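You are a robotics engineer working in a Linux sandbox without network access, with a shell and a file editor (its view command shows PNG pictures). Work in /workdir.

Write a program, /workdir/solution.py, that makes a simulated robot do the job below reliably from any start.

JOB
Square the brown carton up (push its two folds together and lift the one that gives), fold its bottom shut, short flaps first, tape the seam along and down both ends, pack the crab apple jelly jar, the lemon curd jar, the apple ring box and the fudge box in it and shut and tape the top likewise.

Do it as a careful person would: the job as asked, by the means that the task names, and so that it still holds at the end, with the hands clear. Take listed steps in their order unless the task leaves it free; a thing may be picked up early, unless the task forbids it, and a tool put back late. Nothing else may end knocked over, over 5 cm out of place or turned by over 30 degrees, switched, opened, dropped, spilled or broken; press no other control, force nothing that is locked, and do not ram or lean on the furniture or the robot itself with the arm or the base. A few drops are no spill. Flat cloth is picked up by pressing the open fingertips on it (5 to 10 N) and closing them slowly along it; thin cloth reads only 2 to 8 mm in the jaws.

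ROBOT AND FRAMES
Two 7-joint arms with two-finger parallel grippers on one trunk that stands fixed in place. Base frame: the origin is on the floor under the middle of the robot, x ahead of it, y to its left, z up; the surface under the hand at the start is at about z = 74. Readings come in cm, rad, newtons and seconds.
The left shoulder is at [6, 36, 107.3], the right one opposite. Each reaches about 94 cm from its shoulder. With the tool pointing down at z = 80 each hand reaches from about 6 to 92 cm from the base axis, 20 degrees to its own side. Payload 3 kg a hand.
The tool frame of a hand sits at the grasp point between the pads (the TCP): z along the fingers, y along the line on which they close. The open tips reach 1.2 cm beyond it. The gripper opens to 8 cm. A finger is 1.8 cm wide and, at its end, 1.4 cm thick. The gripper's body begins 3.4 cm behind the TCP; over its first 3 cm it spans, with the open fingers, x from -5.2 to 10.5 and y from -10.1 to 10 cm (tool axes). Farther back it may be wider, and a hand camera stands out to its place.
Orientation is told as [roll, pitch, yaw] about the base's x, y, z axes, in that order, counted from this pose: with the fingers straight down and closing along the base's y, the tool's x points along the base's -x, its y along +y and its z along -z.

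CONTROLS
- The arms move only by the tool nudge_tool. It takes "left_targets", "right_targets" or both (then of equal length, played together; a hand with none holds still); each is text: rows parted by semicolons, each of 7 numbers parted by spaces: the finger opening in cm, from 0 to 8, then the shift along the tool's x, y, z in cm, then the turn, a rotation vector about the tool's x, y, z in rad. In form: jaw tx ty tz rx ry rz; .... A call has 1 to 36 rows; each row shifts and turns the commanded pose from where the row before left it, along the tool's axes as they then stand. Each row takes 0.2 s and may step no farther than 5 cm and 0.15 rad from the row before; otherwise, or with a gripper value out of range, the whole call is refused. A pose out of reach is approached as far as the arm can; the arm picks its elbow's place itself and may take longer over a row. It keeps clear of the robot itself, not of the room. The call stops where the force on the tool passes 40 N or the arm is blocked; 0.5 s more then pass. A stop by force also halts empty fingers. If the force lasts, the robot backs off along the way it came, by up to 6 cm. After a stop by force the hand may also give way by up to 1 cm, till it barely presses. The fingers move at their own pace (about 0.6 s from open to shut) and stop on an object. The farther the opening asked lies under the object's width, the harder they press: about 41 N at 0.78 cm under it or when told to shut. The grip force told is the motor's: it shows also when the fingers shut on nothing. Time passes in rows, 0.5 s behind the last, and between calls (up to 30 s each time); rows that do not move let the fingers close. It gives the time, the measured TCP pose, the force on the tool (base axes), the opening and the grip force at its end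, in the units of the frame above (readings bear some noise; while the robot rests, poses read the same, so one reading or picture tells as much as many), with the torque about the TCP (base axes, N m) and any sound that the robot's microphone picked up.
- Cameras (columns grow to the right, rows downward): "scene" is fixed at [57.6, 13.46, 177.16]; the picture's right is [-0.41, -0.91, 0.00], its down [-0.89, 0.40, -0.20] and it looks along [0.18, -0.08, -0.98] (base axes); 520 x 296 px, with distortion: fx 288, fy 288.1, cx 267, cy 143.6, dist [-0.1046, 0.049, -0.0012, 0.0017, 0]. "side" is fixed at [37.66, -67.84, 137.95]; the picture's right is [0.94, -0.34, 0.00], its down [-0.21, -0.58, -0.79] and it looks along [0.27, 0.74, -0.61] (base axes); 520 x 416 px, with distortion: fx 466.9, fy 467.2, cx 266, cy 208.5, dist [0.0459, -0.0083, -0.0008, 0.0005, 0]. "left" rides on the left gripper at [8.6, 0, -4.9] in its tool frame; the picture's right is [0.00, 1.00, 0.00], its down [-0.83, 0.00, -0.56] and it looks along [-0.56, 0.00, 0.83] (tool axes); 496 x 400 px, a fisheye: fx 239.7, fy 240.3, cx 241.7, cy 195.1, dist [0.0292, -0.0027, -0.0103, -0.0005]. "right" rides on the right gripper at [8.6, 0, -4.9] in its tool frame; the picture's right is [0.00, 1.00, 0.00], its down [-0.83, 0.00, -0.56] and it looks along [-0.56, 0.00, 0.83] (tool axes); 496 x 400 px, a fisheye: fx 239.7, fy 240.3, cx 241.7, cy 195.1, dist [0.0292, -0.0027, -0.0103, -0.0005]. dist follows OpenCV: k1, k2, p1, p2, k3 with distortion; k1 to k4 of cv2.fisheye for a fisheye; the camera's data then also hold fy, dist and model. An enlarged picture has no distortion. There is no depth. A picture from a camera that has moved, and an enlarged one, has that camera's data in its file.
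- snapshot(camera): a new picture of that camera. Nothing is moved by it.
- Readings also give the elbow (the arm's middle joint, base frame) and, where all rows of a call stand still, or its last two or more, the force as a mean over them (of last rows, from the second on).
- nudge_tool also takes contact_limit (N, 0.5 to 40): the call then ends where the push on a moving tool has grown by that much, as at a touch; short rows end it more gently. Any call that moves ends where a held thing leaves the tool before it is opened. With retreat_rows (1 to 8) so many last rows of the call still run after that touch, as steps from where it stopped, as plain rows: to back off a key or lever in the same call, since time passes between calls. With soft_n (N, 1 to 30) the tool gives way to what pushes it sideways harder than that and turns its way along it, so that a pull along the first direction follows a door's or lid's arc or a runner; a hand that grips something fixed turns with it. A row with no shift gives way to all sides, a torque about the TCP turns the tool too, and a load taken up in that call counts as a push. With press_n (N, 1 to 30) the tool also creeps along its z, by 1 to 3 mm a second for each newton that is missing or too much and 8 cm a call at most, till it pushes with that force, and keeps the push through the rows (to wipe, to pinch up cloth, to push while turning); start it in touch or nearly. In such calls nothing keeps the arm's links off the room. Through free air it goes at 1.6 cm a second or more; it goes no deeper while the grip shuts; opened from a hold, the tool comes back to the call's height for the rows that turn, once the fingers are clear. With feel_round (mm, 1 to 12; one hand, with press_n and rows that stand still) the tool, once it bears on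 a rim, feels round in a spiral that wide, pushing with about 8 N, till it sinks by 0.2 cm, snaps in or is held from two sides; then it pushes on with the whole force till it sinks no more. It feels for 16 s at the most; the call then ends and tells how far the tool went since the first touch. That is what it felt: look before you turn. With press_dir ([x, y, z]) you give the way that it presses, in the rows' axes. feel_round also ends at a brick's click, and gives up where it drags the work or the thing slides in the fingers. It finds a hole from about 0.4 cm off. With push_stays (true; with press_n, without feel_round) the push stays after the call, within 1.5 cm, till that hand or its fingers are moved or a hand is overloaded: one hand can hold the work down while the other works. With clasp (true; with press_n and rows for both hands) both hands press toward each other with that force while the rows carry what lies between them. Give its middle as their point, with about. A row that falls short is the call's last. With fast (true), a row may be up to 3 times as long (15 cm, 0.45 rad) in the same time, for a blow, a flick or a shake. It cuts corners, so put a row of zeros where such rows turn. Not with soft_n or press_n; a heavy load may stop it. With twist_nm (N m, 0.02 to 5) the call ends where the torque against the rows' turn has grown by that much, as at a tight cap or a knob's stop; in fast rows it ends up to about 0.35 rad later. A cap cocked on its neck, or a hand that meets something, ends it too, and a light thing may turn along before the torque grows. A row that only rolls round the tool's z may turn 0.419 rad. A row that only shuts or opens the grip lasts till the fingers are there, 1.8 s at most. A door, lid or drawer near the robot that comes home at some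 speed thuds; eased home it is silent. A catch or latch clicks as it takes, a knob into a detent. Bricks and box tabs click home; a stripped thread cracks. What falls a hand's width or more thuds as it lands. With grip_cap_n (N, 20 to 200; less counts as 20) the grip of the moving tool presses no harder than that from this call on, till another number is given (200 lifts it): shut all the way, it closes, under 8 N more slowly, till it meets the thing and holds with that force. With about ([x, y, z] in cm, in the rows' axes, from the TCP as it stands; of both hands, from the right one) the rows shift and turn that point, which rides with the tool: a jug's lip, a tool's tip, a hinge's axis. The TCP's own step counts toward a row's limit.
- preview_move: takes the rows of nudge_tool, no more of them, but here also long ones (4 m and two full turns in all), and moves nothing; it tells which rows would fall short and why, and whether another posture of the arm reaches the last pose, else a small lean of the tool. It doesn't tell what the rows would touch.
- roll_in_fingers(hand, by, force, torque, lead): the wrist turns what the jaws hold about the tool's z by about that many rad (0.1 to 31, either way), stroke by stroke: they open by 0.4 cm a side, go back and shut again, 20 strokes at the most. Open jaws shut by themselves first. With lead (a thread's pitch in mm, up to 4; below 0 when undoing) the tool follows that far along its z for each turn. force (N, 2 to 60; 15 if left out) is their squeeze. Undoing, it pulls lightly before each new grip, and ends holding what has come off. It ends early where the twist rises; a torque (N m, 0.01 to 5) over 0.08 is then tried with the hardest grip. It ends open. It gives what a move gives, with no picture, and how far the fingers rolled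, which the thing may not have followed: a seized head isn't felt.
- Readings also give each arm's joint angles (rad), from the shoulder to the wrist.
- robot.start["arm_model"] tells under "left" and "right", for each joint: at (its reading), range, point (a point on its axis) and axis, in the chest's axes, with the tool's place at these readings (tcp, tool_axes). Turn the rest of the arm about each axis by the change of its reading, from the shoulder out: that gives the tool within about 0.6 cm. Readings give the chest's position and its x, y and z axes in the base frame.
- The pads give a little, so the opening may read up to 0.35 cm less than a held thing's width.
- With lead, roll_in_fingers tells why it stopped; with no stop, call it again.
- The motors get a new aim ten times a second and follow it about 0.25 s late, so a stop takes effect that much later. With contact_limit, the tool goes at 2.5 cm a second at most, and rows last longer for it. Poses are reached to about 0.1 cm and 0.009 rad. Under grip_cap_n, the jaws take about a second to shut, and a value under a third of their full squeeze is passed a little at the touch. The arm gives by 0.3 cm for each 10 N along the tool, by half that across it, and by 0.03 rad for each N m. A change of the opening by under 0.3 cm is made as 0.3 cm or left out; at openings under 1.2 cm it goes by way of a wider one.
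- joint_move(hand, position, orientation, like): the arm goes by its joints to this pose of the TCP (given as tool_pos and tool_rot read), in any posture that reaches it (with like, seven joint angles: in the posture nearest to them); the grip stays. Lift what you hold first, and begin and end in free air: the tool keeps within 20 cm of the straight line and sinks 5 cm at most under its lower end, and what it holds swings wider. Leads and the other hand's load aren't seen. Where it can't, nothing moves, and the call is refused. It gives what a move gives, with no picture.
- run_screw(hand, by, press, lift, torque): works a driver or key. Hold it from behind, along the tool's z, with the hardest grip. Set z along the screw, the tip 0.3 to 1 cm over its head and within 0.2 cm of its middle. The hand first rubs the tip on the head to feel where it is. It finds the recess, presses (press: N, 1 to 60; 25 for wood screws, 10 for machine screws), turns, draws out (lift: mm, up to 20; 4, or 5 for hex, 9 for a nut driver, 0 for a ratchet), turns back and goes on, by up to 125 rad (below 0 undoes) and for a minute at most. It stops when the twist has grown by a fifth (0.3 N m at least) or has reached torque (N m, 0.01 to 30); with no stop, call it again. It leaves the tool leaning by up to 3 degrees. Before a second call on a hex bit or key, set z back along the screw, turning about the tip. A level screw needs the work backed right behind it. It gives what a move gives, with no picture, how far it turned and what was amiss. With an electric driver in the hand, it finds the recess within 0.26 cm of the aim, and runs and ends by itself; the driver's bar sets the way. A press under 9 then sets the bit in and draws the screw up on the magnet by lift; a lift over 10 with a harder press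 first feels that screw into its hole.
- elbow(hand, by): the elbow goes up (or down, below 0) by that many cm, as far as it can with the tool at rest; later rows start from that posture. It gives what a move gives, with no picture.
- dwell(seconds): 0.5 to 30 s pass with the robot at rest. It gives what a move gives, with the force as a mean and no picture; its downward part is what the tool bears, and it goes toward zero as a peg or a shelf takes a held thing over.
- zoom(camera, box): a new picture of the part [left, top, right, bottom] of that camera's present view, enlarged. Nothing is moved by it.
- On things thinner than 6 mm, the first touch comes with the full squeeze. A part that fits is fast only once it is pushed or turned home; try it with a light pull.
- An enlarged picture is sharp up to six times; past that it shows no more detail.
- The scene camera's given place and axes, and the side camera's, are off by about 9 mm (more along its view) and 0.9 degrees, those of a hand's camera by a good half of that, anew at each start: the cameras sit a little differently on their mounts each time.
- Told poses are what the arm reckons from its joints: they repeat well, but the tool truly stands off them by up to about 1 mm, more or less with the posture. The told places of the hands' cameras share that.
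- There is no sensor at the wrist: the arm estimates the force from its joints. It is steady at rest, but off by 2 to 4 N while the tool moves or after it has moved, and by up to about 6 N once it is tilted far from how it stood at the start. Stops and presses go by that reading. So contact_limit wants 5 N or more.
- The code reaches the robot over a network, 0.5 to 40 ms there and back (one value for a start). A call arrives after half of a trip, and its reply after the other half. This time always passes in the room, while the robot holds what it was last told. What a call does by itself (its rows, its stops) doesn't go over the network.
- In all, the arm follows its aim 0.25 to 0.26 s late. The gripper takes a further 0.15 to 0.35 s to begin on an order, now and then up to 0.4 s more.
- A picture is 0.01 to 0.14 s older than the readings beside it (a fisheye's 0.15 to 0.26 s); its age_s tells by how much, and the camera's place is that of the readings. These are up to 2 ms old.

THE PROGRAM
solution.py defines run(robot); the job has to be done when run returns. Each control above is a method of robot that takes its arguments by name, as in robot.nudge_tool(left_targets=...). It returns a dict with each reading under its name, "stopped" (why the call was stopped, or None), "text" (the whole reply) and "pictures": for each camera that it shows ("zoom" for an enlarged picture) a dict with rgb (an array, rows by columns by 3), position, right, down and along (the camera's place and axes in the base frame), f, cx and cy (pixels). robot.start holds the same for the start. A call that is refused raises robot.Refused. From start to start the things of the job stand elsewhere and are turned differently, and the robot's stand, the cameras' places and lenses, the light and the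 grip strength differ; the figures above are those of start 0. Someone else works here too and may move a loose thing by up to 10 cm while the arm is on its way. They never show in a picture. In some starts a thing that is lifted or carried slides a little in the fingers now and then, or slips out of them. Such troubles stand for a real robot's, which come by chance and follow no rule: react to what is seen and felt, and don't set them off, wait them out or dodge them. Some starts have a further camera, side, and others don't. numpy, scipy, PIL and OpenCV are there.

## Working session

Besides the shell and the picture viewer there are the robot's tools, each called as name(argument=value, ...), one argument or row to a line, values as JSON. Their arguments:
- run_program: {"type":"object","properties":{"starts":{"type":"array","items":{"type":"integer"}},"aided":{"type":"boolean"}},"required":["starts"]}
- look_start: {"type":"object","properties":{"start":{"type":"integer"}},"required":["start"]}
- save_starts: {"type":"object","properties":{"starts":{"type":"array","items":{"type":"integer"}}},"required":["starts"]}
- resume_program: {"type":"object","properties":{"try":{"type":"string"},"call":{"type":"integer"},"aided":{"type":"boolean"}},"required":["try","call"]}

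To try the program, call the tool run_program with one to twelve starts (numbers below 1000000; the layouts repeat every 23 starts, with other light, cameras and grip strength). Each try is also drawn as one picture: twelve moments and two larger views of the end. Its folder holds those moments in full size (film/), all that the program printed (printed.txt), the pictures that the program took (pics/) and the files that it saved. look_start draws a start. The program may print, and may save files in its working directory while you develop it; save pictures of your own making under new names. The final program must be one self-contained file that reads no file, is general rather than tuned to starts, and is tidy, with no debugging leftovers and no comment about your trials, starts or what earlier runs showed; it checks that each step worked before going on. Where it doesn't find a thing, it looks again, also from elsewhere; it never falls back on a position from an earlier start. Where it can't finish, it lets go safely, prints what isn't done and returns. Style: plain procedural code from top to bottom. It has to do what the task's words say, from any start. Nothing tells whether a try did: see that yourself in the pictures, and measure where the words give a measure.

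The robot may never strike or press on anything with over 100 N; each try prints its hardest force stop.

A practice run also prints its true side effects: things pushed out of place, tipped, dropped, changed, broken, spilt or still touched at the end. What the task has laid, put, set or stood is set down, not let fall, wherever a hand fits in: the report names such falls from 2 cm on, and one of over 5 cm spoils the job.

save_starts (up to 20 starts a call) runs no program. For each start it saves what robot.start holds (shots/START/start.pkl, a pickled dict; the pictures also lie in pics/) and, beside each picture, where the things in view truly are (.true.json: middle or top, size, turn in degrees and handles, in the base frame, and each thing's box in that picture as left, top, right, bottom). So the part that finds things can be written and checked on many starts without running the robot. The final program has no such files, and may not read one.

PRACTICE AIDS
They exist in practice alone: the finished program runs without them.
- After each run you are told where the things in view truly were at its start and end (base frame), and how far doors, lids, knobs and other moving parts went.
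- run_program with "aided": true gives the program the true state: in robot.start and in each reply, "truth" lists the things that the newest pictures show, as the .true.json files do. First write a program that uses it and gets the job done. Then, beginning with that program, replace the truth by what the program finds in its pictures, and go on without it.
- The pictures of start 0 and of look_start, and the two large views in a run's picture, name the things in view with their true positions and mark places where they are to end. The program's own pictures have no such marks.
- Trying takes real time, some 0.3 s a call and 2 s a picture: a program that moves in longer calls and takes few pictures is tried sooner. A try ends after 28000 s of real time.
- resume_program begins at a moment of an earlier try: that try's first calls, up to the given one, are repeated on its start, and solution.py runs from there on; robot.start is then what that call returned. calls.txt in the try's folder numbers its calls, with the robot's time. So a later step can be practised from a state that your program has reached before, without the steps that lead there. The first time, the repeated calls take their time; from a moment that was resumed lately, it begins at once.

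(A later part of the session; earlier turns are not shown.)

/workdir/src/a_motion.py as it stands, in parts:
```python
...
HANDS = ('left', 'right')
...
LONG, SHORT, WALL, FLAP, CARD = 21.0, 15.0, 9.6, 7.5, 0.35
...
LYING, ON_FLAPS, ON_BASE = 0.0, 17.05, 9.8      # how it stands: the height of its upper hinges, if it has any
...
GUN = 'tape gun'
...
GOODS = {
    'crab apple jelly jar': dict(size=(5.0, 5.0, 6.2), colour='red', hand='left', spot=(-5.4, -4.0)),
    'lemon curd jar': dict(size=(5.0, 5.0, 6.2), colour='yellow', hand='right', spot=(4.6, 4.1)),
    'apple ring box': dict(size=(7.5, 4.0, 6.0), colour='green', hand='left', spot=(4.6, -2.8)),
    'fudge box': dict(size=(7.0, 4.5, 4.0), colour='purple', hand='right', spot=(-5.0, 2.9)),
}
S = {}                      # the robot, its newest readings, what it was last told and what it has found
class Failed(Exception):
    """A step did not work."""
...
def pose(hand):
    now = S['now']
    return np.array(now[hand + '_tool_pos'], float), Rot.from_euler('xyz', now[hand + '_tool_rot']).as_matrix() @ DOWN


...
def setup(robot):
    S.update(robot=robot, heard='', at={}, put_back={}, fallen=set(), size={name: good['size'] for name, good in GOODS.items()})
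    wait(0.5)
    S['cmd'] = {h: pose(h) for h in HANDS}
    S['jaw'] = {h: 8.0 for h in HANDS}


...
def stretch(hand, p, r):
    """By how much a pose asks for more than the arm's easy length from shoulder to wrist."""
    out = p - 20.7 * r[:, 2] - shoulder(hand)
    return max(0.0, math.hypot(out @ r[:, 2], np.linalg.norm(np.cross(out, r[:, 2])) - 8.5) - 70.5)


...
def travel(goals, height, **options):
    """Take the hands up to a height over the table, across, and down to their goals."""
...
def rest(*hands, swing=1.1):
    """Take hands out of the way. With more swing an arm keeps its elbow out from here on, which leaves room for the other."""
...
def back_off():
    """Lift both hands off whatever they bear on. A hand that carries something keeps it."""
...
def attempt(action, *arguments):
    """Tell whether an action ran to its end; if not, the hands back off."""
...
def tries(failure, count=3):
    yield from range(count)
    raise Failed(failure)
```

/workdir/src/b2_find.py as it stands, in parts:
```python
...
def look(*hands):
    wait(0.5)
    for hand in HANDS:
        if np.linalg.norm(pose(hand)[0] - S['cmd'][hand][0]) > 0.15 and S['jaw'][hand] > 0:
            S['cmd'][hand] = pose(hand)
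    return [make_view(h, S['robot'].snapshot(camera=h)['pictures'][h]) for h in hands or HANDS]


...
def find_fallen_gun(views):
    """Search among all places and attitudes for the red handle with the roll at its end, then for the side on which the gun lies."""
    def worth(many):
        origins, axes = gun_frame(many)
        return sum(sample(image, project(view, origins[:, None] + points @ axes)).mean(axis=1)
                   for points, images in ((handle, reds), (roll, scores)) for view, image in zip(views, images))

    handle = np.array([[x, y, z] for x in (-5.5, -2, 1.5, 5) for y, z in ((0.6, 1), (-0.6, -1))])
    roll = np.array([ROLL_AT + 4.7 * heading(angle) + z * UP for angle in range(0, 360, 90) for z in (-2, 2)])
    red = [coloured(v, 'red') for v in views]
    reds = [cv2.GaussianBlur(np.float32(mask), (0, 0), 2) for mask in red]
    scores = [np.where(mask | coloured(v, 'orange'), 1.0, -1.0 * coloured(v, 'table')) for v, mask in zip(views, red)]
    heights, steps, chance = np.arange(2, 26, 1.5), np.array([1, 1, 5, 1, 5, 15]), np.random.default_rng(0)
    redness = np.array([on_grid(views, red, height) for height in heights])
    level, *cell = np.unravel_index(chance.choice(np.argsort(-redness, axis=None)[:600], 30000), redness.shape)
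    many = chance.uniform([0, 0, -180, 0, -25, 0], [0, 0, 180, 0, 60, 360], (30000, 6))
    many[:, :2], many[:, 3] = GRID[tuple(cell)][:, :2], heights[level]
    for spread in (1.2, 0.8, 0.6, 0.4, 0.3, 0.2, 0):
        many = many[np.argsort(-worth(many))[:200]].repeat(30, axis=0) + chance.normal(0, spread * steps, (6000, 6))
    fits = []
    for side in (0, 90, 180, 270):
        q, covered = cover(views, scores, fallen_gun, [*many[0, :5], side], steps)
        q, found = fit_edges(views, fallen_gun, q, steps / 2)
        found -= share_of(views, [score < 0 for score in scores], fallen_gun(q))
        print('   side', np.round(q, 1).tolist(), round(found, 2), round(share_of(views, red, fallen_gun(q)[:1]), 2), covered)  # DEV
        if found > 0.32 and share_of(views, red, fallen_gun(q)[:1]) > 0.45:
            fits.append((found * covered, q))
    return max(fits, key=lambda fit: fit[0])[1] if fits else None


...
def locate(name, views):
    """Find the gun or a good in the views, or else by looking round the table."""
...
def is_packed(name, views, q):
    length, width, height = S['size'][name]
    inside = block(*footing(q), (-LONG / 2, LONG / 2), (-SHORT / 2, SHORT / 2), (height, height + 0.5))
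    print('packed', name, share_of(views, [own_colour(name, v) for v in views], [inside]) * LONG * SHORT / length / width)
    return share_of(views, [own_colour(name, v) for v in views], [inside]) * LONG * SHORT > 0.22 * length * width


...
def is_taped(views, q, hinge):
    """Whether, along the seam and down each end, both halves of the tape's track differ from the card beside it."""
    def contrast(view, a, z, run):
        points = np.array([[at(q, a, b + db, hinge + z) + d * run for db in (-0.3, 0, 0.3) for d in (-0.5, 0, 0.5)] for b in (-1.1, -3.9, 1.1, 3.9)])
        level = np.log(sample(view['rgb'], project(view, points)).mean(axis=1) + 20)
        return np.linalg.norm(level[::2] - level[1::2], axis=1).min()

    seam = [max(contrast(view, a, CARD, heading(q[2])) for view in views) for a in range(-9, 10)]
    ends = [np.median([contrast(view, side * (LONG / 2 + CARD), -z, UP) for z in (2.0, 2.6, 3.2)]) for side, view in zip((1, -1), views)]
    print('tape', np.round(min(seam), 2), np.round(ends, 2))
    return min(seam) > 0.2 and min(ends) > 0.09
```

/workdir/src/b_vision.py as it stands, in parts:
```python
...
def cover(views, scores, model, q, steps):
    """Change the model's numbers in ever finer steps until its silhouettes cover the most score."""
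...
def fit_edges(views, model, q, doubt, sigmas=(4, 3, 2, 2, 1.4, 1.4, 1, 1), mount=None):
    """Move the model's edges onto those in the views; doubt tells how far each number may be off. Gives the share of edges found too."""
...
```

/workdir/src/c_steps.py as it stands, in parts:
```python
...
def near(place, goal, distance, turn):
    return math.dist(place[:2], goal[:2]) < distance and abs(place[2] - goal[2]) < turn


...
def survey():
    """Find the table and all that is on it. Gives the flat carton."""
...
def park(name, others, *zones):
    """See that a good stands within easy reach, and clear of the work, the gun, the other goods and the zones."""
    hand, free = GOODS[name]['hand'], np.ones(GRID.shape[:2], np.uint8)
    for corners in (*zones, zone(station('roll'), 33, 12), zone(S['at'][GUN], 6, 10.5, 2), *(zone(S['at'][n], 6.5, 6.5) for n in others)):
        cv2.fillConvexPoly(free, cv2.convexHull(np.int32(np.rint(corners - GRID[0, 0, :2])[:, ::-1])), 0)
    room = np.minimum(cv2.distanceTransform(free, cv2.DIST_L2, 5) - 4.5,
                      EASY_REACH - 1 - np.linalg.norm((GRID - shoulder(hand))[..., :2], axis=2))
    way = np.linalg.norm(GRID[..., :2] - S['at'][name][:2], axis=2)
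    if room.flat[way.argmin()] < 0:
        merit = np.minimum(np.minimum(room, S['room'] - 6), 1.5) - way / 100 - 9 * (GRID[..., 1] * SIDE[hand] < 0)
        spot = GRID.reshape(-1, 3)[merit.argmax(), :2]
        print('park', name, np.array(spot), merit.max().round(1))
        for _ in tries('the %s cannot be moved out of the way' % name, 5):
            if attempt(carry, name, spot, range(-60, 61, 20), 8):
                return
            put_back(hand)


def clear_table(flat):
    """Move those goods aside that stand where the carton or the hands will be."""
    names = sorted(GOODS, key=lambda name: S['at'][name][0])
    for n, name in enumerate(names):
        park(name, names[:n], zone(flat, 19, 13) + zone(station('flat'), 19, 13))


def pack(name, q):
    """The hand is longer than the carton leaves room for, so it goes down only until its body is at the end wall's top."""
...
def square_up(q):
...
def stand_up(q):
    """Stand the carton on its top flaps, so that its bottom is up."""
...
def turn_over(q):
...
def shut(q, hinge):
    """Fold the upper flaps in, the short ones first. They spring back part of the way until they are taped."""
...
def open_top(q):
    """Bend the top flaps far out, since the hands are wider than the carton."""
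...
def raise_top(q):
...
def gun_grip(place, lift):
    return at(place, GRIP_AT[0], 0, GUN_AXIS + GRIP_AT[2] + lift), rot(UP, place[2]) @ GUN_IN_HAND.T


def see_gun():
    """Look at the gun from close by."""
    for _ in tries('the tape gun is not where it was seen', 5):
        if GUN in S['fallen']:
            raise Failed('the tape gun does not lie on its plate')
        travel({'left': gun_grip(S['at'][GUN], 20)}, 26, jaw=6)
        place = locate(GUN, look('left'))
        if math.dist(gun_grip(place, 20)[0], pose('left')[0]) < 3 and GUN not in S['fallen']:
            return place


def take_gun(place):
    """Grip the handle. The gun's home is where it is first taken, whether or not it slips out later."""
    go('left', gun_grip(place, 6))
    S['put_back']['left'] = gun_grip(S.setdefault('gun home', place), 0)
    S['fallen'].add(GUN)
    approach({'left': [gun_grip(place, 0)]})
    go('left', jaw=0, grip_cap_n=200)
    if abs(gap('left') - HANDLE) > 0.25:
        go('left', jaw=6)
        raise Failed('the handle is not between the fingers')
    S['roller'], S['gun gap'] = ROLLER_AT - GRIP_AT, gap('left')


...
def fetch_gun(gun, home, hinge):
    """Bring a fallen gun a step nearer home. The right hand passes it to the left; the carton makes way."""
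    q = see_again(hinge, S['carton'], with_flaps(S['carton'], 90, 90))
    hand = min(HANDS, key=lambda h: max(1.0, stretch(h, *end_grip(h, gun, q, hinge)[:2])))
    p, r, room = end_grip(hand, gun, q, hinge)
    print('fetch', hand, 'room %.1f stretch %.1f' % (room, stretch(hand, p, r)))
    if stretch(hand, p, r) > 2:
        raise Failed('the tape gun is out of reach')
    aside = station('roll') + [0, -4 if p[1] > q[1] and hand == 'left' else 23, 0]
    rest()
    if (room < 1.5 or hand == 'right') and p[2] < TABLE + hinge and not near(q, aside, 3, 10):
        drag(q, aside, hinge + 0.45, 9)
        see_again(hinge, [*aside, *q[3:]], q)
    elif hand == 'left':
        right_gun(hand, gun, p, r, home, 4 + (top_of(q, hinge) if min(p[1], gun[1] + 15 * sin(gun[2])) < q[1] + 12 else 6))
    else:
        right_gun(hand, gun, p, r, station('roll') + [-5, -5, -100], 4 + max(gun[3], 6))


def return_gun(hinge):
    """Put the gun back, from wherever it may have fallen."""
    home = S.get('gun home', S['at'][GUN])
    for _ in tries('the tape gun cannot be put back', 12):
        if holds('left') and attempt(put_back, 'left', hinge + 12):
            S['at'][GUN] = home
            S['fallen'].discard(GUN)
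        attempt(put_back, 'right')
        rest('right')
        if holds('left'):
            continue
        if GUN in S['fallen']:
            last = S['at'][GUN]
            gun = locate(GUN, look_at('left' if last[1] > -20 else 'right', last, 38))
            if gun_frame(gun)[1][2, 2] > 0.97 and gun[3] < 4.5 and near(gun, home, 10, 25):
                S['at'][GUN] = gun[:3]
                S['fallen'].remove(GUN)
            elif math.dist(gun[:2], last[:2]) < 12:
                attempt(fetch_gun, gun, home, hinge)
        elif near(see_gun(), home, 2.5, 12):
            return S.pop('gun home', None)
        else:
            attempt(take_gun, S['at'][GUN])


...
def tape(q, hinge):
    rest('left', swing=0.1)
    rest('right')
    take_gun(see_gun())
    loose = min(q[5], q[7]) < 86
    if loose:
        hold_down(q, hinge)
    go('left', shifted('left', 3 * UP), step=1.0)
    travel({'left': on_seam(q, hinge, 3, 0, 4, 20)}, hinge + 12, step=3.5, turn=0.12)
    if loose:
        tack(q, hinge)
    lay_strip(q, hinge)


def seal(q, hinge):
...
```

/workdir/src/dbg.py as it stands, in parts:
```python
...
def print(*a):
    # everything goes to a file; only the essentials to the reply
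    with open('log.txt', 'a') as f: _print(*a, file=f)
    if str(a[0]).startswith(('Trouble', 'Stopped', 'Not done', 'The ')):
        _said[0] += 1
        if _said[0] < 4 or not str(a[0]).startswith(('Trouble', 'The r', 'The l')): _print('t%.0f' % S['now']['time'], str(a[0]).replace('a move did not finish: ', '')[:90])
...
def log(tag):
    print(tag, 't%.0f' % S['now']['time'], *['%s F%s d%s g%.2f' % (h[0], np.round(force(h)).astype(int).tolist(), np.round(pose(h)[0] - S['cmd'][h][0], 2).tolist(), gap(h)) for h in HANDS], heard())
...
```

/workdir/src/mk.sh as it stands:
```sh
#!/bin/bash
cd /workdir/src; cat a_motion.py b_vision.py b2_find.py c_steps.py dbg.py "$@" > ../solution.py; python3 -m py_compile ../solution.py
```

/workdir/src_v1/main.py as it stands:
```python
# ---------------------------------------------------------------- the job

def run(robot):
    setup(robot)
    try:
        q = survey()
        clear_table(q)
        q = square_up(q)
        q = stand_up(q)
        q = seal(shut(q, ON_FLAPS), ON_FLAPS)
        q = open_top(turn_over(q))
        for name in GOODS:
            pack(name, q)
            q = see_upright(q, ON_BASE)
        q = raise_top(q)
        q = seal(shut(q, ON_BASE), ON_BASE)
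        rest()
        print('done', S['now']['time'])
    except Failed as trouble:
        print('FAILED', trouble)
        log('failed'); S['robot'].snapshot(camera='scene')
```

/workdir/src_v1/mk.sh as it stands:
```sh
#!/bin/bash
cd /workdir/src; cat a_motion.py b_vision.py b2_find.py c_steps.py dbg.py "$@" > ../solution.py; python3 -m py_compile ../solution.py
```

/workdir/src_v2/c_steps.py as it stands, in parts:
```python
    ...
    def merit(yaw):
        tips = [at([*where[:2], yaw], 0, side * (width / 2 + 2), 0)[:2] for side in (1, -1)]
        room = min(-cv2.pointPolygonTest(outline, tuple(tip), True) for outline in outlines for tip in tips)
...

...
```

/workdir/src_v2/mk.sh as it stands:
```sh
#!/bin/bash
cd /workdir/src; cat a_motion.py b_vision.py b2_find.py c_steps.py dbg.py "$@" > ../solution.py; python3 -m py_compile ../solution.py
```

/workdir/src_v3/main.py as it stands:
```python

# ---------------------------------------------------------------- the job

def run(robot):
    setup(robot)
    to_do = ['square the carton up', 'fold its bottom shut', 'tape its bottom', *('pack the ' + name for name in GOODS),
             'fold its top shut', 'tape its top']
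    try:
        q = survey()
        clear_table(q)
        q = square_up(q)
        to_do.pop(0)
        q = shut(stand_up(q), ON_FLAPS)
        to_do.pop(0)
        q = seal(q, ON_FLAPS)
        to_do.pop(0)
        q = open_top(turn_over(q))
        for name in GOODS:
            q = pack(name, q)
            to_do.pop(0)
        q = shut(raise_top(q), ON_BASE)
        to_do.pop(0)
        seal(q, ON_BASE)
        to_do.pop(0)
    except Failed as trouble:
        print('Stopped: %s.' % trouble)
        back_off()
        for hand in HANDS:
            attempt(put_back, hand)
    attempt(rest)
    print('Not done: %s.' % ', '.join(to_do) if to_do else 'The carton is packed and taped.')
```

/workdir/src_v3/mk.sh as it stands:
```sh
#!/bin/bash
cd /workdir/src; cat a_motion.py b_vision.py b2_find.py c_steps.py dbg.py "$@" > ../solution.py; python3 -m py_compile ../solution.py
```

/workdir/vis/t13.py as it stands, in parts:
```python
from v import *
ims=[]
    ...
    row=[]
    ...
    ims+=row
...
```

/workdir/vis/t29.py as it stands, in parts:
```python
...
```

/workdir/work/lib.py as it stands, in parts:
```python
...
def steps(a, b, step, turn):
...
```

View /workdir/runs/078_start130/film.png

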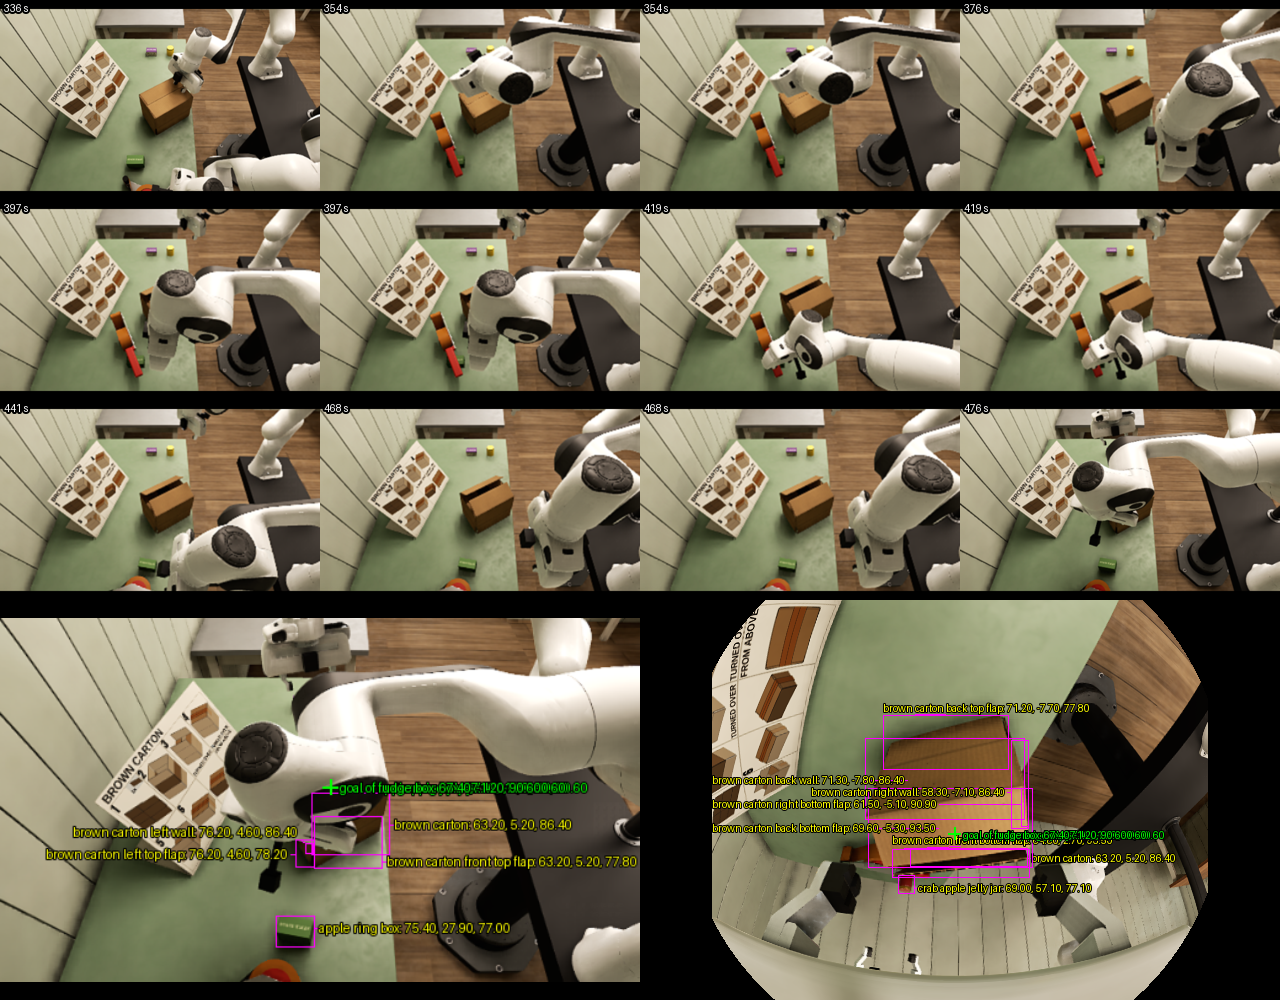

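```bash
cd /workdir; python3 - <<'E'
p='src/b2_find.py'; s=open(p).read()
s=s.replace("q, covered = cover(views, scores, fallen_gun, [*many[0, :5], side], steps)","q, covered = cover(views, scores, fallen_gun, [*many[0, :5], side], [*steps[:5], 0])")
s=s.replace("q, found = fit_edges(views, fallen_gun, q, steps / 2)","q, found = fit_edges(views, fallen_gun, q, [0.5, 0.5, 2.5, 0.5, 2.5, 4])")
open(p,'w').write(s)
p='src/c_steps.py'; s=open(p).read()
old=s[s.index("def see_gun"):s.index("def take_gun")]
new='''def see_gun():
    """Look at the gun from close by. Gives its place if it lies on its plate."""
    for _ in tries('the tape gun is not where it was seen', 5):
        if GUN in S['fallen']:
            return None
        travel({'left': gun_grip(S['at'][GUN], 20)}, 26, jaw=6)
        place = locate(GUN, look('left'))
        if math.dist(gun_grip(place, 20)[0], pose('left')[0]) < 3 and GUN not in S['fallen']:
            return place


'''
s=s.replace(old,new)
s=s.replace("""        elif near(see_gun(), home, 2.5, 12):
            return S.pop('gun home', None)
        else:
            attempt(take_gun, S['at'][GUN])
""","""        elif (gun := see_gun()) is not None:
            if near(gun, home, 2.5, 12):
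                return S.pop('gun home', None)
            attempt(take_gun, gun)
""")
s=s.replace("""    take_gun(see_gun())
    loose""","""    if see_gun() is None:
        raise Failed('the tape gun does not lie on its plate')
    take_gun(S['at'][GUN])
    loose""")
open(p,'w').write(s)
E
cd vis; timeout 560 python3 t29.py -q 073:1,2,3 073:4,5,6 067_start115:40,41,42 067_start115:43,44,45 072_start130:1,2,3 072_start131:1,2,3 075:4,5,6 075:10,11,12 078:1,2,3 078:4,5,6 078:7,8,9 078:15,16,17 077:22,23,24 077:25,26,27 077:28,29,30 077:31,32,33 077:35,36,37 076:23,24,25 076:26,27,28 2>&1 | cut -c1-200
```

```text
   side [54.0, 15.7, 0.1, 2.1, 16.3, -0.6] 0.15 0.39 1399.0
   side [55.2, 16.4, 13.8, 1.9, 10.5, 89.1] 0.18 0.46 1922.25
   side [55.4, 16.2, 25.0, 1.9, -4.5, 178.4] 0.46 0.58 2408.75
   side [53.9, 15.7, 14.0, 1.5, -0.1, 269.5] 0.12 0.48 1120.0
073:1,2,3 1.6s H [55.4, 16.2, 1.9] yaw/pitch/roll [25, -4, 178] | true H [55.3, 16.2, 1.9] yaw/pitch/roll [26, -4, 178]
   side [55.2, 16.1, 3.8, 2.6, -2.3, 2.5] 0.23 0.54 1290.25
   side [55.0, 16.3, 13.1, 1.9, 5.6, 88.5] 0.29 0.68 1939.75
   side [55.3, 16.3, 25.3, 2.0, -5.0, 178.9] 0.7 0.83 2359.0
   side [55.3, 16.4, 14.9, 1.7, 12.0, 268.0] 0.21 0.72 1195.5
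073:4,5,6 0.9s H [55.3, 16.3, 2.0] yaw/pitch/roll [25, -5, 178] | true H [55.3, 16.2, 1.9] yaw/pitch/roll [26, -4, 178]
   side [70.8, 12.3, 56.1, 16.7, 64.4, 0.5] 0.15 0.73 4917.5
   side [70.7, 11.9, 87.6, 16.4, 66.3, 89.5] 0.35 0.75 7316.0
   side [70.7, 14.6, 92.0, 14.1, 56.5, 176.8] 0.09 0.61 4269.5
   side [70.7, 12.5, 88.3, 16.8, 49.6, 269.6] 0.57 0.83 8177.25
067_start115:40,41,42 1.3s H [70.7, 12.5, 16.8] yaw/pitch/roll [88, 49, -90] | true H [70.7, 12.5, 16.8] yaw/pitch/roll [87, 48, -90]
   side [71.0, 12.5, 58.8, 16.4, 65.4, 0.2] 0.15 0.76 5903.25
   side [70.8, 11.9, 86.6, 16.4, 68.2, 87.9] 0.31 0.74 7541.5
   side [70.6, 12.1, 99.3, 16.3, 66.7, 179.9] 0.11 0.77 5171.0
   side [70.8, 12.5, 87.9, 16.7, 49.5, 269.8] 0.57 0.85 8312.5
067_start115:43,44,45 1.5s H [70.8, 12.5, 16.7] yaw/pitch/roll [87, 49, -90] | true H [70.7, 12.5, 16.8] yaw/pitch/roll [87, 48, -90]
   side [61.9, 41.9, -8.8, 2.2, -1.0, -1.2] 0.68 0.89 2814.25
   side [62.3, 42.0, -12.6, 2.4, -3.1, 91.8] 0.42 0.83 2497.75
   side [62.9, 42.1, 11.3, 2.4, 4.4, 178.2] 0.33 0.7 2076.0
   side [61.8, 41.7, 3.1, 3.3, 11.2, 268.1] 0.22 0.75 1752.5
072_start130:1,2,3 1.3s H [61.9, 41.9, 2.2] yaw/pitch/roll [-8, 0, -1] | true H [61.6, 41.2, 2.9] yaw/pitch/roll [-8, 0, 0]
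   side [71.9, 49.6, 9.3, 2.8, -0.1, -1.5] 0.54 0.8 2173.25
   side [71.6, 49.3, 7.0, 2.8, -1.8, 92.5] 0.37 0.79 1783.5
   side [71.2, 49.9, 27.1, 2.5, 5.6, 180.7] 0.38 0.73 1505.0
   side [71.5, 49.9, 12.4, 2.7, -5.1, 269.4] 0.32 0.73 1300.5
072_start131:1,2,3 1.3s H [71.9, 49.6, 2.8] yaw/pitch/roll [9, 0, -1] | true None
   side [68.5, 56.8, 51.2, 5.9, 58.2, -4.3] 0.01 0.57 -105.0
   side [67.9, 54.8, 54.3, 3.2, 55.3, 89.4] 0.03 0.41 -6.0
   side [67.5, 57.2, 47.3, 5.1, 59.0, 179.2] 0.08 0.51 -44.0
   side [68.4, 57.1, 46.8, 5.1, 55.0, 272.2] 0.2 0.49 47.5
075:4,5,6 1.3s None | true None
   side [68.8, 56.6, 59.0, 5.3, 58.5, -0.5] -0.03 0.53 -101.0
   side [67.4, 55.4, 51.9, 3.4, 57.8, 92.3] 0.05 0.44 -21.25
   side [67.4, 56.8, 47.6, 4.7, 57.8, 178.6] 0.06 0.5 -54.75
   side [68.5, 57.6, 48.2, 3.5, 50.3, 270.4] 0.25 0.39 82.0
075:10,11,12 1.2s None | true None
   side [81.3, 29.0, -43.0, 5.6, 30.0, -2.7] 0.09 0.81 773.25
   side [80.1, 27.3, -46.0, 7.4, 28.6, 89.3] 0.1 0.69 1122.0
   side [82.4, 28.8, -49.0, 5.4, 10.9, 182.6] 0.24 0.91 1273.0
   side [82.5, 29.2, -42.0, 5.0, 19.2, 275.7] 0.35 0.91 1333.25
078:1,2,3 0.9s H [82.5, 29.2, 5.0] yaw/pitch/roll [-41, 19, -84] | true None
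   side [80.7, 29.4, -62.5, 6.5, 10.4, 2.4] 0.0 0.64 1772.0
   side [80.7, 28.4, -61.5, 7.1, 18.0, 90.9] 0.2 0.61 3652.0
   side [81.4, 27.1, -60.3, 7.3, -0.8, 173.7] 0.01 0.67 1774.75
   side [81.0, 28.5, -62.7, 7.2, -2.9, 269.5] 0.43 0.76 5221.5
078:4,5,6 1.5s H [81.0, 28.5, 7.2] yaw/pitch/roll [-62, -2, -90] | true H [80.9, 28.3, 7.2] yaw/pitch/roll [-63, -3, -89]
   side [80.8, 28.0, -56.5, 6.9, 19.2, -1.5] 0.01 0.87 1027.0
   side [80.9, 28.3, -62.7, 6.4, 16.7, 90.6] 0.31 0.84 2165.75
   side [81.2, 28.4, -46.5, 6.5, 22.3, 181.6] 0.11 0.92 1396.0
   side [81.0, 28.3, -62.3, 7.2, -1.3, 269.2] 0.48 0.93 2821.5
078:7,8,9 0.9s H [81.0, 28.3, 7.2] yaw/pitch/roll [-62, -1, -90] | true H [80.9, 28.3, 7.2] yaw/pitch/roll [-63, -3, -89]
   side [68.9, 45.4, -30.6, 2.7, 6.2, -0.5] 0.1 0.59 857.5
   side [69.2, 45.6, -23.2, 3.1, 24.3, 88.9] 0.22 0.55 1227.0
   side [67.8, 46.7, -18.7, 2.1, -1.3, 180.1] 0.65 0.78 1802.0
   side [67.8, 46.7, -9.3, 2.2, 5.6, 268.7] 0.27 0.76 952.25
078:15,16,17 1.6s H [67.8, 46.7, 2.1] yaw/pitch/roll [-18, -1, -179] | true None
   side [98.9, -26.2, -22.1, 6.6, 45.5, -3.6] 0.48 0.3 829.75
   side [103.7, -16.4, -83.9, 1.8, 13.1, 91.2] 0.44 0.57 889.75
   side [99.3, -24.4, -15.3, 5.7, 43.8, 179.5] 0.41 0.53 811.0
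   side [96.9, -26.1, 6.1, 7.3, 40.2, 271.2] 0.31 0.35 948.25
077:22,23,24 0.9s H [103.7, -16.4, 1.8] yaw/pitch/roll [-83, 13, 91] | true H [66.2, -2.1, 20.6] yaw/pitch/roll [51, -21, -88]
   side [40.5, 27.5, 71.7, 2.5, 66.7, -0.1] 0.24 0.0 0.5
   side [40.6, 27.6, 70.7, 2.6, 63.8, 91.0] 0.17 0.0 0.5
   side [40.7, 27.7, 70.9, 2.7, 64.8, 181.2] 0.21 0.0 0.5
   side [40.4, 27.5, 71.9, 2.5, 65.2, 268.8] 0.22 0.0 0.5
077:25,26,27 0.7s None | true H [66.2, -2.1, 20.6] yaw/pitch/roll [51, -21, -88]
   side [66.6, -1.1, 45.3, 21.2, -10.8, -0.0] 0.25 0.62 11291.75
   side [66.1, -1.8, 50.0, 20.6, -6.1, 89.3] 0.23 0.57 10373.0
   side [65.6, -1.9, 56.6, 20.3, -9.3, 181.0] 0.28 0.55 11047.25
   side [66.2, -2.0, 51.2, 20.8, -20.3, 270.3] 0.47 0.68 12387.5
077:28,29,30 1.7s H [66.2, -2.0, 20.8] yaw/pitch/roll [51, -20, -89] | true H [66.2, -2.1, 20.6] yaw/pitch/roll [51, -21, -88]
   side [65.9, -0.9, 32.7, 21.8, -8.5, 0.2] 0.37 0.81 11993.0
   side [65.7, -1.6, 37.8, 21.9, 10.9, 91.1] 0.27 0.72 9561.25
   side [67.6, -0.0, 31.1, 21.6, 8.4, 179.0] 0.29 0.75 8232.5
   side [65.7, -1.2, 46.8, 22.0, -12.9, 268.7] 0.4 0.84 11969.5
077:31,32,33 1.2s H [65.7, -1.2, 22.0] yaw/pitch/roll [46, -12, -91] | true H [66.2, -2.1, 20.6] yaw/pitch/roll [51, -21, -88]
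   side [65.7, 1.5, 21.4, 22.5, -8.0, -1.7] 0.26 0.76 11592.0
   side [66.8, 2.1, 33.4, 22.4, -10.8, 88.7] 0.31 0.73 10776.0
   side [65.5, 1.1, 28.2, 21.6, -1.6, 181.2] 0.28 0.77 8828.0
   side [64.3, 0.9, 32.1, 22.5, -8.9, 267.7] 0.37 0.76 11379.5
077:35,36,37 1.2s H [64.3, 0.9, 22.5] yaw/pitch/roll [32, -8, -92] | true H [64.9, -0.3, 20.6] yaw/pitch/roll [39, -20, -89]
   side [55.1, 44.9, -7.2, 2.2, -38.6, -1.1] 0.1 0.68 401.5
   side [57.8, 44.6, -8.9, 3.6, -26.6, 92.3] 0.22 0.82 726.5
   side [57.7, 45.1, -10.5, 3.0, -15.2, 182.5] 0.06 0.76 262.75
   side [57.7, 44.9, -10.6, 2.9, -21.6, 268.9] 0.46 0.85 891.75
076:23,24,25 1.7s H [57.7, 44.9, 2.9] yaw/pitch/roll [-10, -21, -91] | true H [57.4, 44.6, 3.1] yaw/pitch/roll [-11, -21, -90]
   side [56.7, 44.3, -7.5, 4.1, -42.7, -1.8] 0.17 0.73 937.0
   side [60.3, 44.2, -7.1, 4.0, -20.2, 91.6] 0.25 0.69 1128.5
   side [59.1, 45.1, -11.7, 3.1, -15.7, 177.6] -0.08 0.73 -91.5
   side [57.5, 44.8, -7.5, 2.9, -20.8, 273.9] 0.49 0.87 1396.5
076:26,27,28 1.8s H [57.5, 44.8, 2.9] yaw/pitch/roll [-7, -20, -86] | true H [57.4, 44.6, 3.1] yaw/pitch/roll [-11, -21, -90]
```

```bash
cd /workdir; src/mk.sh t13.py; python3 -c "import ast;ast.parse(open('solution.py').read())"
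```

```text
(no output)
```

resume_program(
  try="072_start130",
  call=147,
  aided=true,
)

```text
start 130: the program ran to its end; ended at 616 s after 140 calls; force stops 0; side effects: none; picture: runs/079_start130/film.png
truly, at the start (base frame, cm): crab apple jelly jar middle [67.2, 23.6, 77.1], turned 135.0 degrees; brown carton inside top [63.2, 5.1, 81.8], turned -89.0 degrees; lemon curd jar middle [65.3, -22.9, 77.1], turned 74.0 degrees; apple ring box middle [80.9, 26.3, 77.0], turned 2.0 degrees; fudge box middle [68.0, -36.1, 76.0], turned -109.0 degrees; brown carton left bottom flap middle [59.1, 8.0, 74.8], turned to 0.0 degrees (shut 90.0, open 0.0); brown carton right bottom flap middle [59.5, -13.0, 74.4], turned to -0.0 degrees (shut 90.0, open 0.0); brown carton left wall middle [67.4, 8.2, 74.8], turned to 2.0 degrees (shut 90.0, open 0.0); brown carton back bottom flap middle [59.1, -10.0, 75.1], turned to 0.0 degrees (shut 90.0, open 0.0); brown carton back wall middle [67.7, -9.8, 75.1], turned to 178.0 degrees (shut 90.0, open 0.0); brown carton front bottom flap middle [58.8, 5.0, 74.2], turned to 0.0 degrees (shut 90.0, open 0.0); red tape gun middle [71.1, 41.5, 76.9], turned -9.0 degrees; brown carton back top flap middle [76.3, -9.7, 75.1], turned to 0.0 degrees (shut 90.0, open 0.0); brown carton left top flap middle [75.6, 8.3, 74.8], turned to 0.0 degrees (shut 90.0, open 0.0); brown carton front top flap middle [76.0, 5.3, 74.2], turned to 0.0 degrees (shut 90.0, open 0.0)
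truly, at the end (base frame, cm): brown carton middle [59.6, -14.7, 86.4], turned -91.0 degrees; crab apple jelly jar middle [69.0, 57.1, 77.1], turned 167.0 degrees; brown carton inside top [67.3, -14.9, 90.6], turned -91.0 degrees; lemon curd jar middle [65.0, -50.0, 77.1], turned 51.0 degrees; apple ring box middle [80.9, 26.3, 77.0], turned 2.0 degrees; fudge box middle [78.0, -50.0, 76.0], turned 180.0 degrees; brown carton right bottom flap middle [67.2, -21.8, 91.0], turned to 87.4 degrees (shut 90.0, open 0.0); brown carton front bottom flap middle [62.7, -14.8, 93.5], turned to 52.6 degrees (shut 90.0, open 0.0); brown carton right wall middle [67.1, -25.6, 86.4], turned to 89.5 degrees (shut 90.0, open 0.0); red tape gun middle [72.0, 41.4, 76.9], turned -7.0 degrees; brown carton back bottom flap middle [72.0, -15.0, 93.5], turned to 52.5 degrees (shut 90.0, open 0.0); brown carton left bottom flap middle [67.4, -8.0, 91.0], turned to 87.5 degrees (shut 90.0, open 0.0); brown carton right top flap middle [67.1, -25.6, 78.2], turned to -0.0 degrees (shut 90.0, open 0.0); brown carton back wall middle [75.0, -15.1, 86.4], turned to 90.5 degrees (shut 90.0, open 0.0); brown carton front top flap middle [59.6, -14.7, 77.8], turned to -0.3 degrees (shut 90.0, open 0.0); brown carton left wall middle [67.5, -4.2, 86.4], turned to 89.5 degrees (shut 90.0, open 0.0)
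truly, parts that move: brown carton left bottom flap turns from 90 (shut) to 0 (open) degrees: 0 at the start, 0 to 90 on the way, 87.5 at the end; brown carton right bottom flap turns from 90 (shut) to 0 (open) degrees: -0 at the start, -0 to 90 on the way, 87.4 at the end; brown carton left wall turns from 90 (shut) to 0 (open) degrees: 2 at the start, 2 to 89.6 on the way, 89.5 at the end; brown carton back bottom flap turns from 90 (shut) to 0 (open) degrees: 0 at the start, 0 to 90.3 on the way, 52.5 at the end; brown carton back wall turns from 90 (shut) to 0 (open) degrees: 178 at the start, 90.4 to 178 on the way, 90.5 at the end; brown carton front bottom flap turns from 90 (shut) to 0 (open) degrees: 0 at the start, 0 to 90.2 on the way, 52.6 at the end; brown carton back top flap turns from 90 (shut) to 0 (open) degrees: 0 at the start, 0 to 7 on the way, 1.9 at the end; brown carton left top flap turns from 90 (shut) to 0 (open) degrees: 0 at the start, 0 to 0 on the way, 0 at the end
t412 Trouble: left hand out of reach, approached as far as the arm can: row 13 (row 13: the arm
t616 Stopped
```

```bash
cd /workdir; grep -v '   side' runs/079_start130/log.txt | cut -c1-330 | tail -32; grep -E 'right_gun|^t61' runs/079_start130/joints.txt | cut -c1-130 
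```

```text
==== drop 0 0.95
look 3 t372 fallen gun H [85.4, 15.1, 4.9] yaw/pitch/roll [-14, 18, -179] | true None  thud
look 6 t387 fallen gun H [79.7, 9.6, 14.5] yaw/pitch/roll [30, 32, -90] | true H [79.8, 9.5, 14.6] yaw/pitch/roll [30, 32, -89] 
look 7 t395 upright [67.2, -1.0, 34.0, -1.8, 88.0, 51.6, 87.9, 52.0] err [0.2, -0.0, -0.0, -0.0, -0.4, -1.3, -0.5, -0.7] [0.67, 0.67] 
fetch left room -0.5 stretch 0.0
pressing t408 l F[0, 0, 5] d[0.04, 0.07, 0.2] g6.98 r F[0, 0, 2] d[-0.05, -0.02, 0.21] g7.01 
Trouble: a move did not finish: left hand out of reach, approached as far as the arm can: row 13 (row 13: the arm would meet the other arm; short by 0.3 cm and 0.017 rad)
look 10 t435 fallen gun H [78.4, 8.9, 13.4] yaw/pitch/roll [30, 26, -91] | true H [78.3, 8.7, 13.3] yaw/pitch/roll [29, 25, -90] 
look 11 t442 upright [67.1, -8.0, 60.2, -1.3, 74.2, 51.8, 86.9, 51.5] err [0.1, 0.0, 0.1, 0.2, -13.9, -1.0, -1.2, -1.2] [0.64, 0.63] 
fetch left room -0.2 stretch 0.0
pressing t458 l F[-3, 1, 9] d[0.06, 0.12, 0.19] g6.94 r F[2, 2, 4] d[0.07, -0.09, 0.17] g6.94 
look 12 t467 upright [67.5, -14.9, 88.8, -0.4, 85.0, 51.1, 86.3, 51.7] err [0.2, -0.0, -0.1, -0.1, -2.5, -1.5, -1.1, -0.8] [0.66, 0.65] 
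look 15 t484 fallen gun H [78.5, 8.9, 13.3] yaw/pitch/roll [30, 26, -90] | true H [78.3, 8.7, 13.3] yaw/pitch/roll [29, 25, -90] 
look 16 t490 upright [67.5, -14.9, 88.7, -0.3, 85.2, 51.3, 86.5, 51.8] err [0.2, -0.0, -0.1, -0.0, -2.3, -1.3, -0.9, -0.7] [0.66, 0.66] 
fetch left room 3.4 stretch 0.0
end grip t508 l F[-1, -1, -1] d[0.02, -0.09, 0.16] g3.43 r F[0, 4, -2] d[-0.01, -0.03, -0.01] g6.96 
hanging H [75.3, 8.3, 34.7] yaw/pitch/roll [30, 69, -89] TCP [74.5, 7.8, 38.7] g3.41 
tilted H [83.0, 38.0, 23.2] yaw/pitch/roll [-8, 71, -90] TCP [82.3, 38.0, 28.7] g3.41 
  stopped t524 stopped in row 6 (left hand): the force on the tool changed by as much as was asked; the commanded pose now lies on the row's line, as far along as the tool got
laid H [69.3, 40.0, 16.5] yaw/pitch/roll [-7, 45, -89] TCP [66.7, 40.3, 21.2] g3.41 
look 19 t540 fallen gun H [70.7, 39.9, 16.8] yaw/pitch/roll [-5, 49, -87] | true H [70.5, 39.8, 16.8] yaw/pitch/roll [-8, 47, -90] 
look 20 t548 upright [67.4, -14.9, 88.8, -0.4, 85.9, 51.2, 86.5, 51.9] err [0.1, -0.0, -0.1, -0.0, -1.6, -1.4, -0.9, -0.6] [0.67, 0.67] 
fetch left room 39.7 stretch 0.0
end grip t565 l F[0, 2, 3] d[0.06, -0.02, 0.11] g2.21 r F[0, 0, -1] d[-0.01, -0.07, 0.01] g6.96 
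hanging H [68.5, 40.1, 34.9] yaw/pitch/roll [79, 88, -5] TCP [68.5, 40.1, 38.5] g2.21 
tilted H [83.1, 38.0, 24.3] yaw/pitch/roll [-9, 76, 0] TCP [82.2, 38.1, 28.7] g2.21 
laid H [62.7, 40.9, 2.5] yaw/pitch/roll [-7, -4, 0] TCP [57.9, 41.6, 3.2] g2.21 
look 23 t604 fallen gun H [62.7, 41.1, 2.8] yaw/pitch/roll [-6, 0, 1] | true H [70.5, 39.8, 16.8] yaw/pitch/roll [-8, 47, -90] 
Stopped a move did not finish: left hand out of reach, approached as far as the arm can: row 1 (row 1: joint 1, 7 at its end (1 is at the shoulder); short by 0.3 cm and 0.07 rad)
t502 travel<right_gun<fetch_gun l [-0.19, 1.03, 1.0, 1.18, -0.83, 1.33, -1.88] p[75.7, 7.4, 96.1] F[0, 0, 0] g6.00/0 r [-1.02, -0.
t505 approach<right_gun<fetch_gun l [-0.18, 1.1, 0.94, 1.21, -0.86, 1.22, -1.86] p[75.8, 7.2, 89.1] F[-1, 0, 0] g6.00/0 r [-1.02, 
t508 right_gun<fetch_gun<return_gun l [-0.18, 1.1, 0.94, 1.21, -0.86, 1.22, -1.86] p[75.8, 7.2, 89.1] F[-1, -1, 0] g3.43/16 r [-1.
t511 right_gun<fetch_gun<return_gun l [-0.09, 0.9, 1.05, 0.87, -0.76, 1.67, -1.96] p[74.5, 7.8, 112.7] F[0, 1, -4] g3.41/16 r [-1.
t516 travel<right_gun<fetch_gun l [-0.94, 0.84, 1.0, 1.71, -1.48, 0.24, -2.36] p[82.3, 38.0, 102.7] F[1, 0, -2] g3.41/16 r [-1.02,
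t522 right_gun<fetch_gun<return_gun l [-1.28, 0.68, 1.22, 2.13, -1.06, 0.52, -2.68] p[68.5, 40.1, 96.2] F[-1, 1, -2] g3.41/16 r [-
t524 right_gun<fetch_gun<return_gun l [-1.31, 0.67, 1.24, 2.17, -1.02, 0.57, -2.7] p[66.7, 40.3, 95.2] F[0, 1, 0] g3.41/16 r [-1.0
t525 right_gun<fetch_gun<return_gun l [-1.31, 0.67, 1.24, 2.16, -1.02, 0.57, -2.7] p[66.8, 40.3, 95.3] F[1, 0, -1] g6.00/0 r [-1.0
t526 right_gun<fetch_gun<return_gun l [-1.54, 0.61, 1.59, 2.1, -0.8, 0.79, -2.84] p[66.7, 40.3, 107.3] F[0, 0, -1] g6.00/0 r [-1.0
t559 travel<right_gun<fetch_gun l [-0.58, 0.13, 0.64, 2.34, 1.31, 0.0, -3.01] p[64.0, 40.8, 98.8] F[1, 0, -1] g6.00/0 r [-1.0, -0.
t562 approach<right_gun<fetch_gun l [-0.72, 0.47, 0.84, 2.15, 1.32, -0.22, -3.17] p[68.4, 40.1, 93.5] F[0, 0, 0] g6.00/0 r [-1.0, 
t565 right_gun<fetch_gun<return_gun l [-0.68, 0.45, 0.8, 2.15, 1.32, -0.19, -3.16] p[68.5, 40.1, 93.6] F[0, 1, 2] g2.21/16 r [-1.0
t570 right_gun<fetch_gun<return_gun l [0.11, 0.22, -0.2, 1.65, 0.04, 1.28, -1.81] p[68.5, 40.1, 112.5] F[0, 0, -3] g2.21/17 r [-1.
t575 travel<right_gun<fetch_gun l [-0.4, 0.53, 0.42, 1.88, 0.05, -0.08, -3.46] p[82.2, 38.1, 102.7] F[0, 0, 1] g2.21/16 r [-1.0, -
t583 right_gun<fetch_gun<return_gun l [-0.72, 0.45, 0.53, 2.36, -0.53, 0.45, -3.02] p[55.7, 41.8, 80.4] F[-2, 0, 0] g2.21/16 r [-1
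t584 right_gun<fetch_gun<return_gun l [-0.68, 0.5, 0.53, 2.27, -0.53, 0.5, -3.01] p[58.2, 41.5, 80.4] F[1, 0, -2] g2.21/16 r [-1.0
t586 right_gun<fetch_gun<return_gun l [-0.64, 0.57, 0.46, 2.25, -0.6, 0.44, -2.96] p[57.9, 41.6, 77.2] F[-3, 2, 6] g2.21/17 r [-1.
t588 right_gun<fetch_gun<return_gun l [-0.64, 0.57, 0.47, 2.25, -0.6, 0.46, -2.96] p[57.9, 41.5, 77.3] F[-1, 1, 0] g6.00/0 r [-1.0
t589 right_gun<fetch_gun<return_gun l [-0.83, 0.28, 0.71, 2.31, -0.31, 0.64, -3.16] p[57.9, 41.5, 89.0] F[0, 0, 2] g6.00/0 r [-1.0
t615 travel<see_gun<return_gun l [-2.66, -0.15, 2.62, 2.27, 0.53, 0.26, -3.63] p[67.3, 40.1, 100.3] F[0, 0, 0] g6.00/0 r [-0.99, -
t616 travel<see_gun<return_gun l [-2.81, -0.15, 2.77, 2.27, 0.49, 0.24, -3.66] p[67.5, 40.2, 100.3] F[0, 0, -1] g6.00/0 r [-0.99, 
```

```bash
cd /workdir; python3 - <<'E'
p='src/c_steps.py'; s=open(p).read()
s=s.replace("""                S['fallen'].remove(GUN)
            elif math.dist""","""                S['fallen'].remove(GUN)
                rest('left', swing=0.1)
            elif math.dist""")
s=s.replace("""        print('park', name, np.array(spot), merit.max().round(1))
""","""        print('park', name, np.array(spot), merit.max().round(1))  # DEV
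""")
s=s.replace("""stretch(hand, p, r)))
    if stretch""","""stretch(hand, p, r)))  # DEV
    if stretch""")
open(p,'w').write(s)
p='src/b2_find.py'; s=open(p).read()
s=s.replace("""* LONG * SHORT / length / width)
""","""* LONG * SHORT / length / width)  # DEV
""")
s=s.replace("""np.round(ends, 2))
""","""np.round(ends, 2))  # DEV
""")
open(p,'w').write(s)
p='src/a_motion.py'; s=open(p).read()
if not s.startswith('"""'):
    s='''"""Set up a flat carton, tape its bottom, pack four goods in it and tape its top.

Things are found by fitting models of them to the pictures of the hands' cameras. After each step the robot looks again,
and repeats the step if it has not worked.
"""
'''+s
open(p,'w').write(s)
open('src/main.py','w').write('''

# ---------------------------------------------------------------- the job

def run(robot):
    setup(robot)
    to_do = ['square the carton up', 'fold its bottom shut', 'tape its bottom', *('pack the ' + name for name in GOODS),
             'fold its top shut', 'tape its top']
    try:
        q = survey()
        clear_table(q)
        q = square_up(q)
        to_do.pop(0)
        q = shut(stand_up(q), ON_FLAPS)
        to_do.pop(0)
        q = seal(q, ON_FLAPS)
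        to_do.pop(0)
        q = open_top(turn_over(q))
        for name in GOODS:
            q = pack(name, q)
            to_do.pop(0)
        q = shut(raise_top(q), ON_BASE)
        to_do.pop(0)
        seal(q, ON_BASE)
        to_do.pop(0)
    except Exception as trouble:
        print('Stopped: %s.' % trouble)
        back_off()
        for hand in HANDS:
            attempt(put_back, hand)
    attempt(rest)
    if 'gun home' in S:
        to_do.append('put the tape gun back')
    print('Not done: %s.' % ', '.join(to_do) if to_do else 'The carton is packed and taped.')
''')
E
cat > src/final.sh <<'E'
#!/bin/bash
# the clean build: no dbg.py, no log lines
cd /workdir/src; cat a_motion.py b_vision.py b2_find.py c_steps.py main.py | grep -v -E '^\s*g?log\(|# DEV' > /workdir/solution.py
cd /workdir; python3 - <<'P'
import re,ast
s=open('solution.py').read()
s=re.sub(r'\n+(# -{20,})', r'\n\n\n\1', s); s=re.sub(r'\n{4,}', '\n\n\n', s).rstrip()+'\n'
open('solution.py','w').write(s); ast.parse(s); print(len(s.split('\n')),'lines, longest',max(map(len,s.split('\n'))))
P
E
chmod +x src/final.sh; src/final.sh; grep -n -E 'print\(|log\(' solution.py | cut -c1-140; python3 -m pyflakes solution.py 2>&1 | head; awk 'length>140{c++} END{print c" lines over 140"}' solution.py
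rm -rf src_v4; cp -r src src_v4
```

```text
1591 lines, longest 164
289:            print('The %s hand is not clear: %s' % (hand, trouble))
297:        print('Trouble: %s' % trouble)
330:    level = np.log(cv2.GaussianBlur(rgb, (0, 0), 1.0) + 6)
510:    level = np.log(sum(sample(view['rgb'], line + k * beside) for k in (-1, 0, 1)) / 3 + 20)
822:        level = np.log(sample(view['rgb'], project(view, points)).mean(axis=1) + 20)
1583:        print('Stopped: %s.' % trouble)
1590:    print('Not done: %s.' % ', '.join(to_do) if to_do else 'The carton is packed and taped.')
python3.13: No module named pyflakes
3 lines over 140
```

```bash
cd /workdir; src/mk.sh main.py; python3 -c "import ast;ast.parse(open('solution.py').read())"; df -h /workdir | tail -1; du -sh runs
```

```text
/dev/vda        252G  4.8G   77G   6% /
3.3G	runs
```

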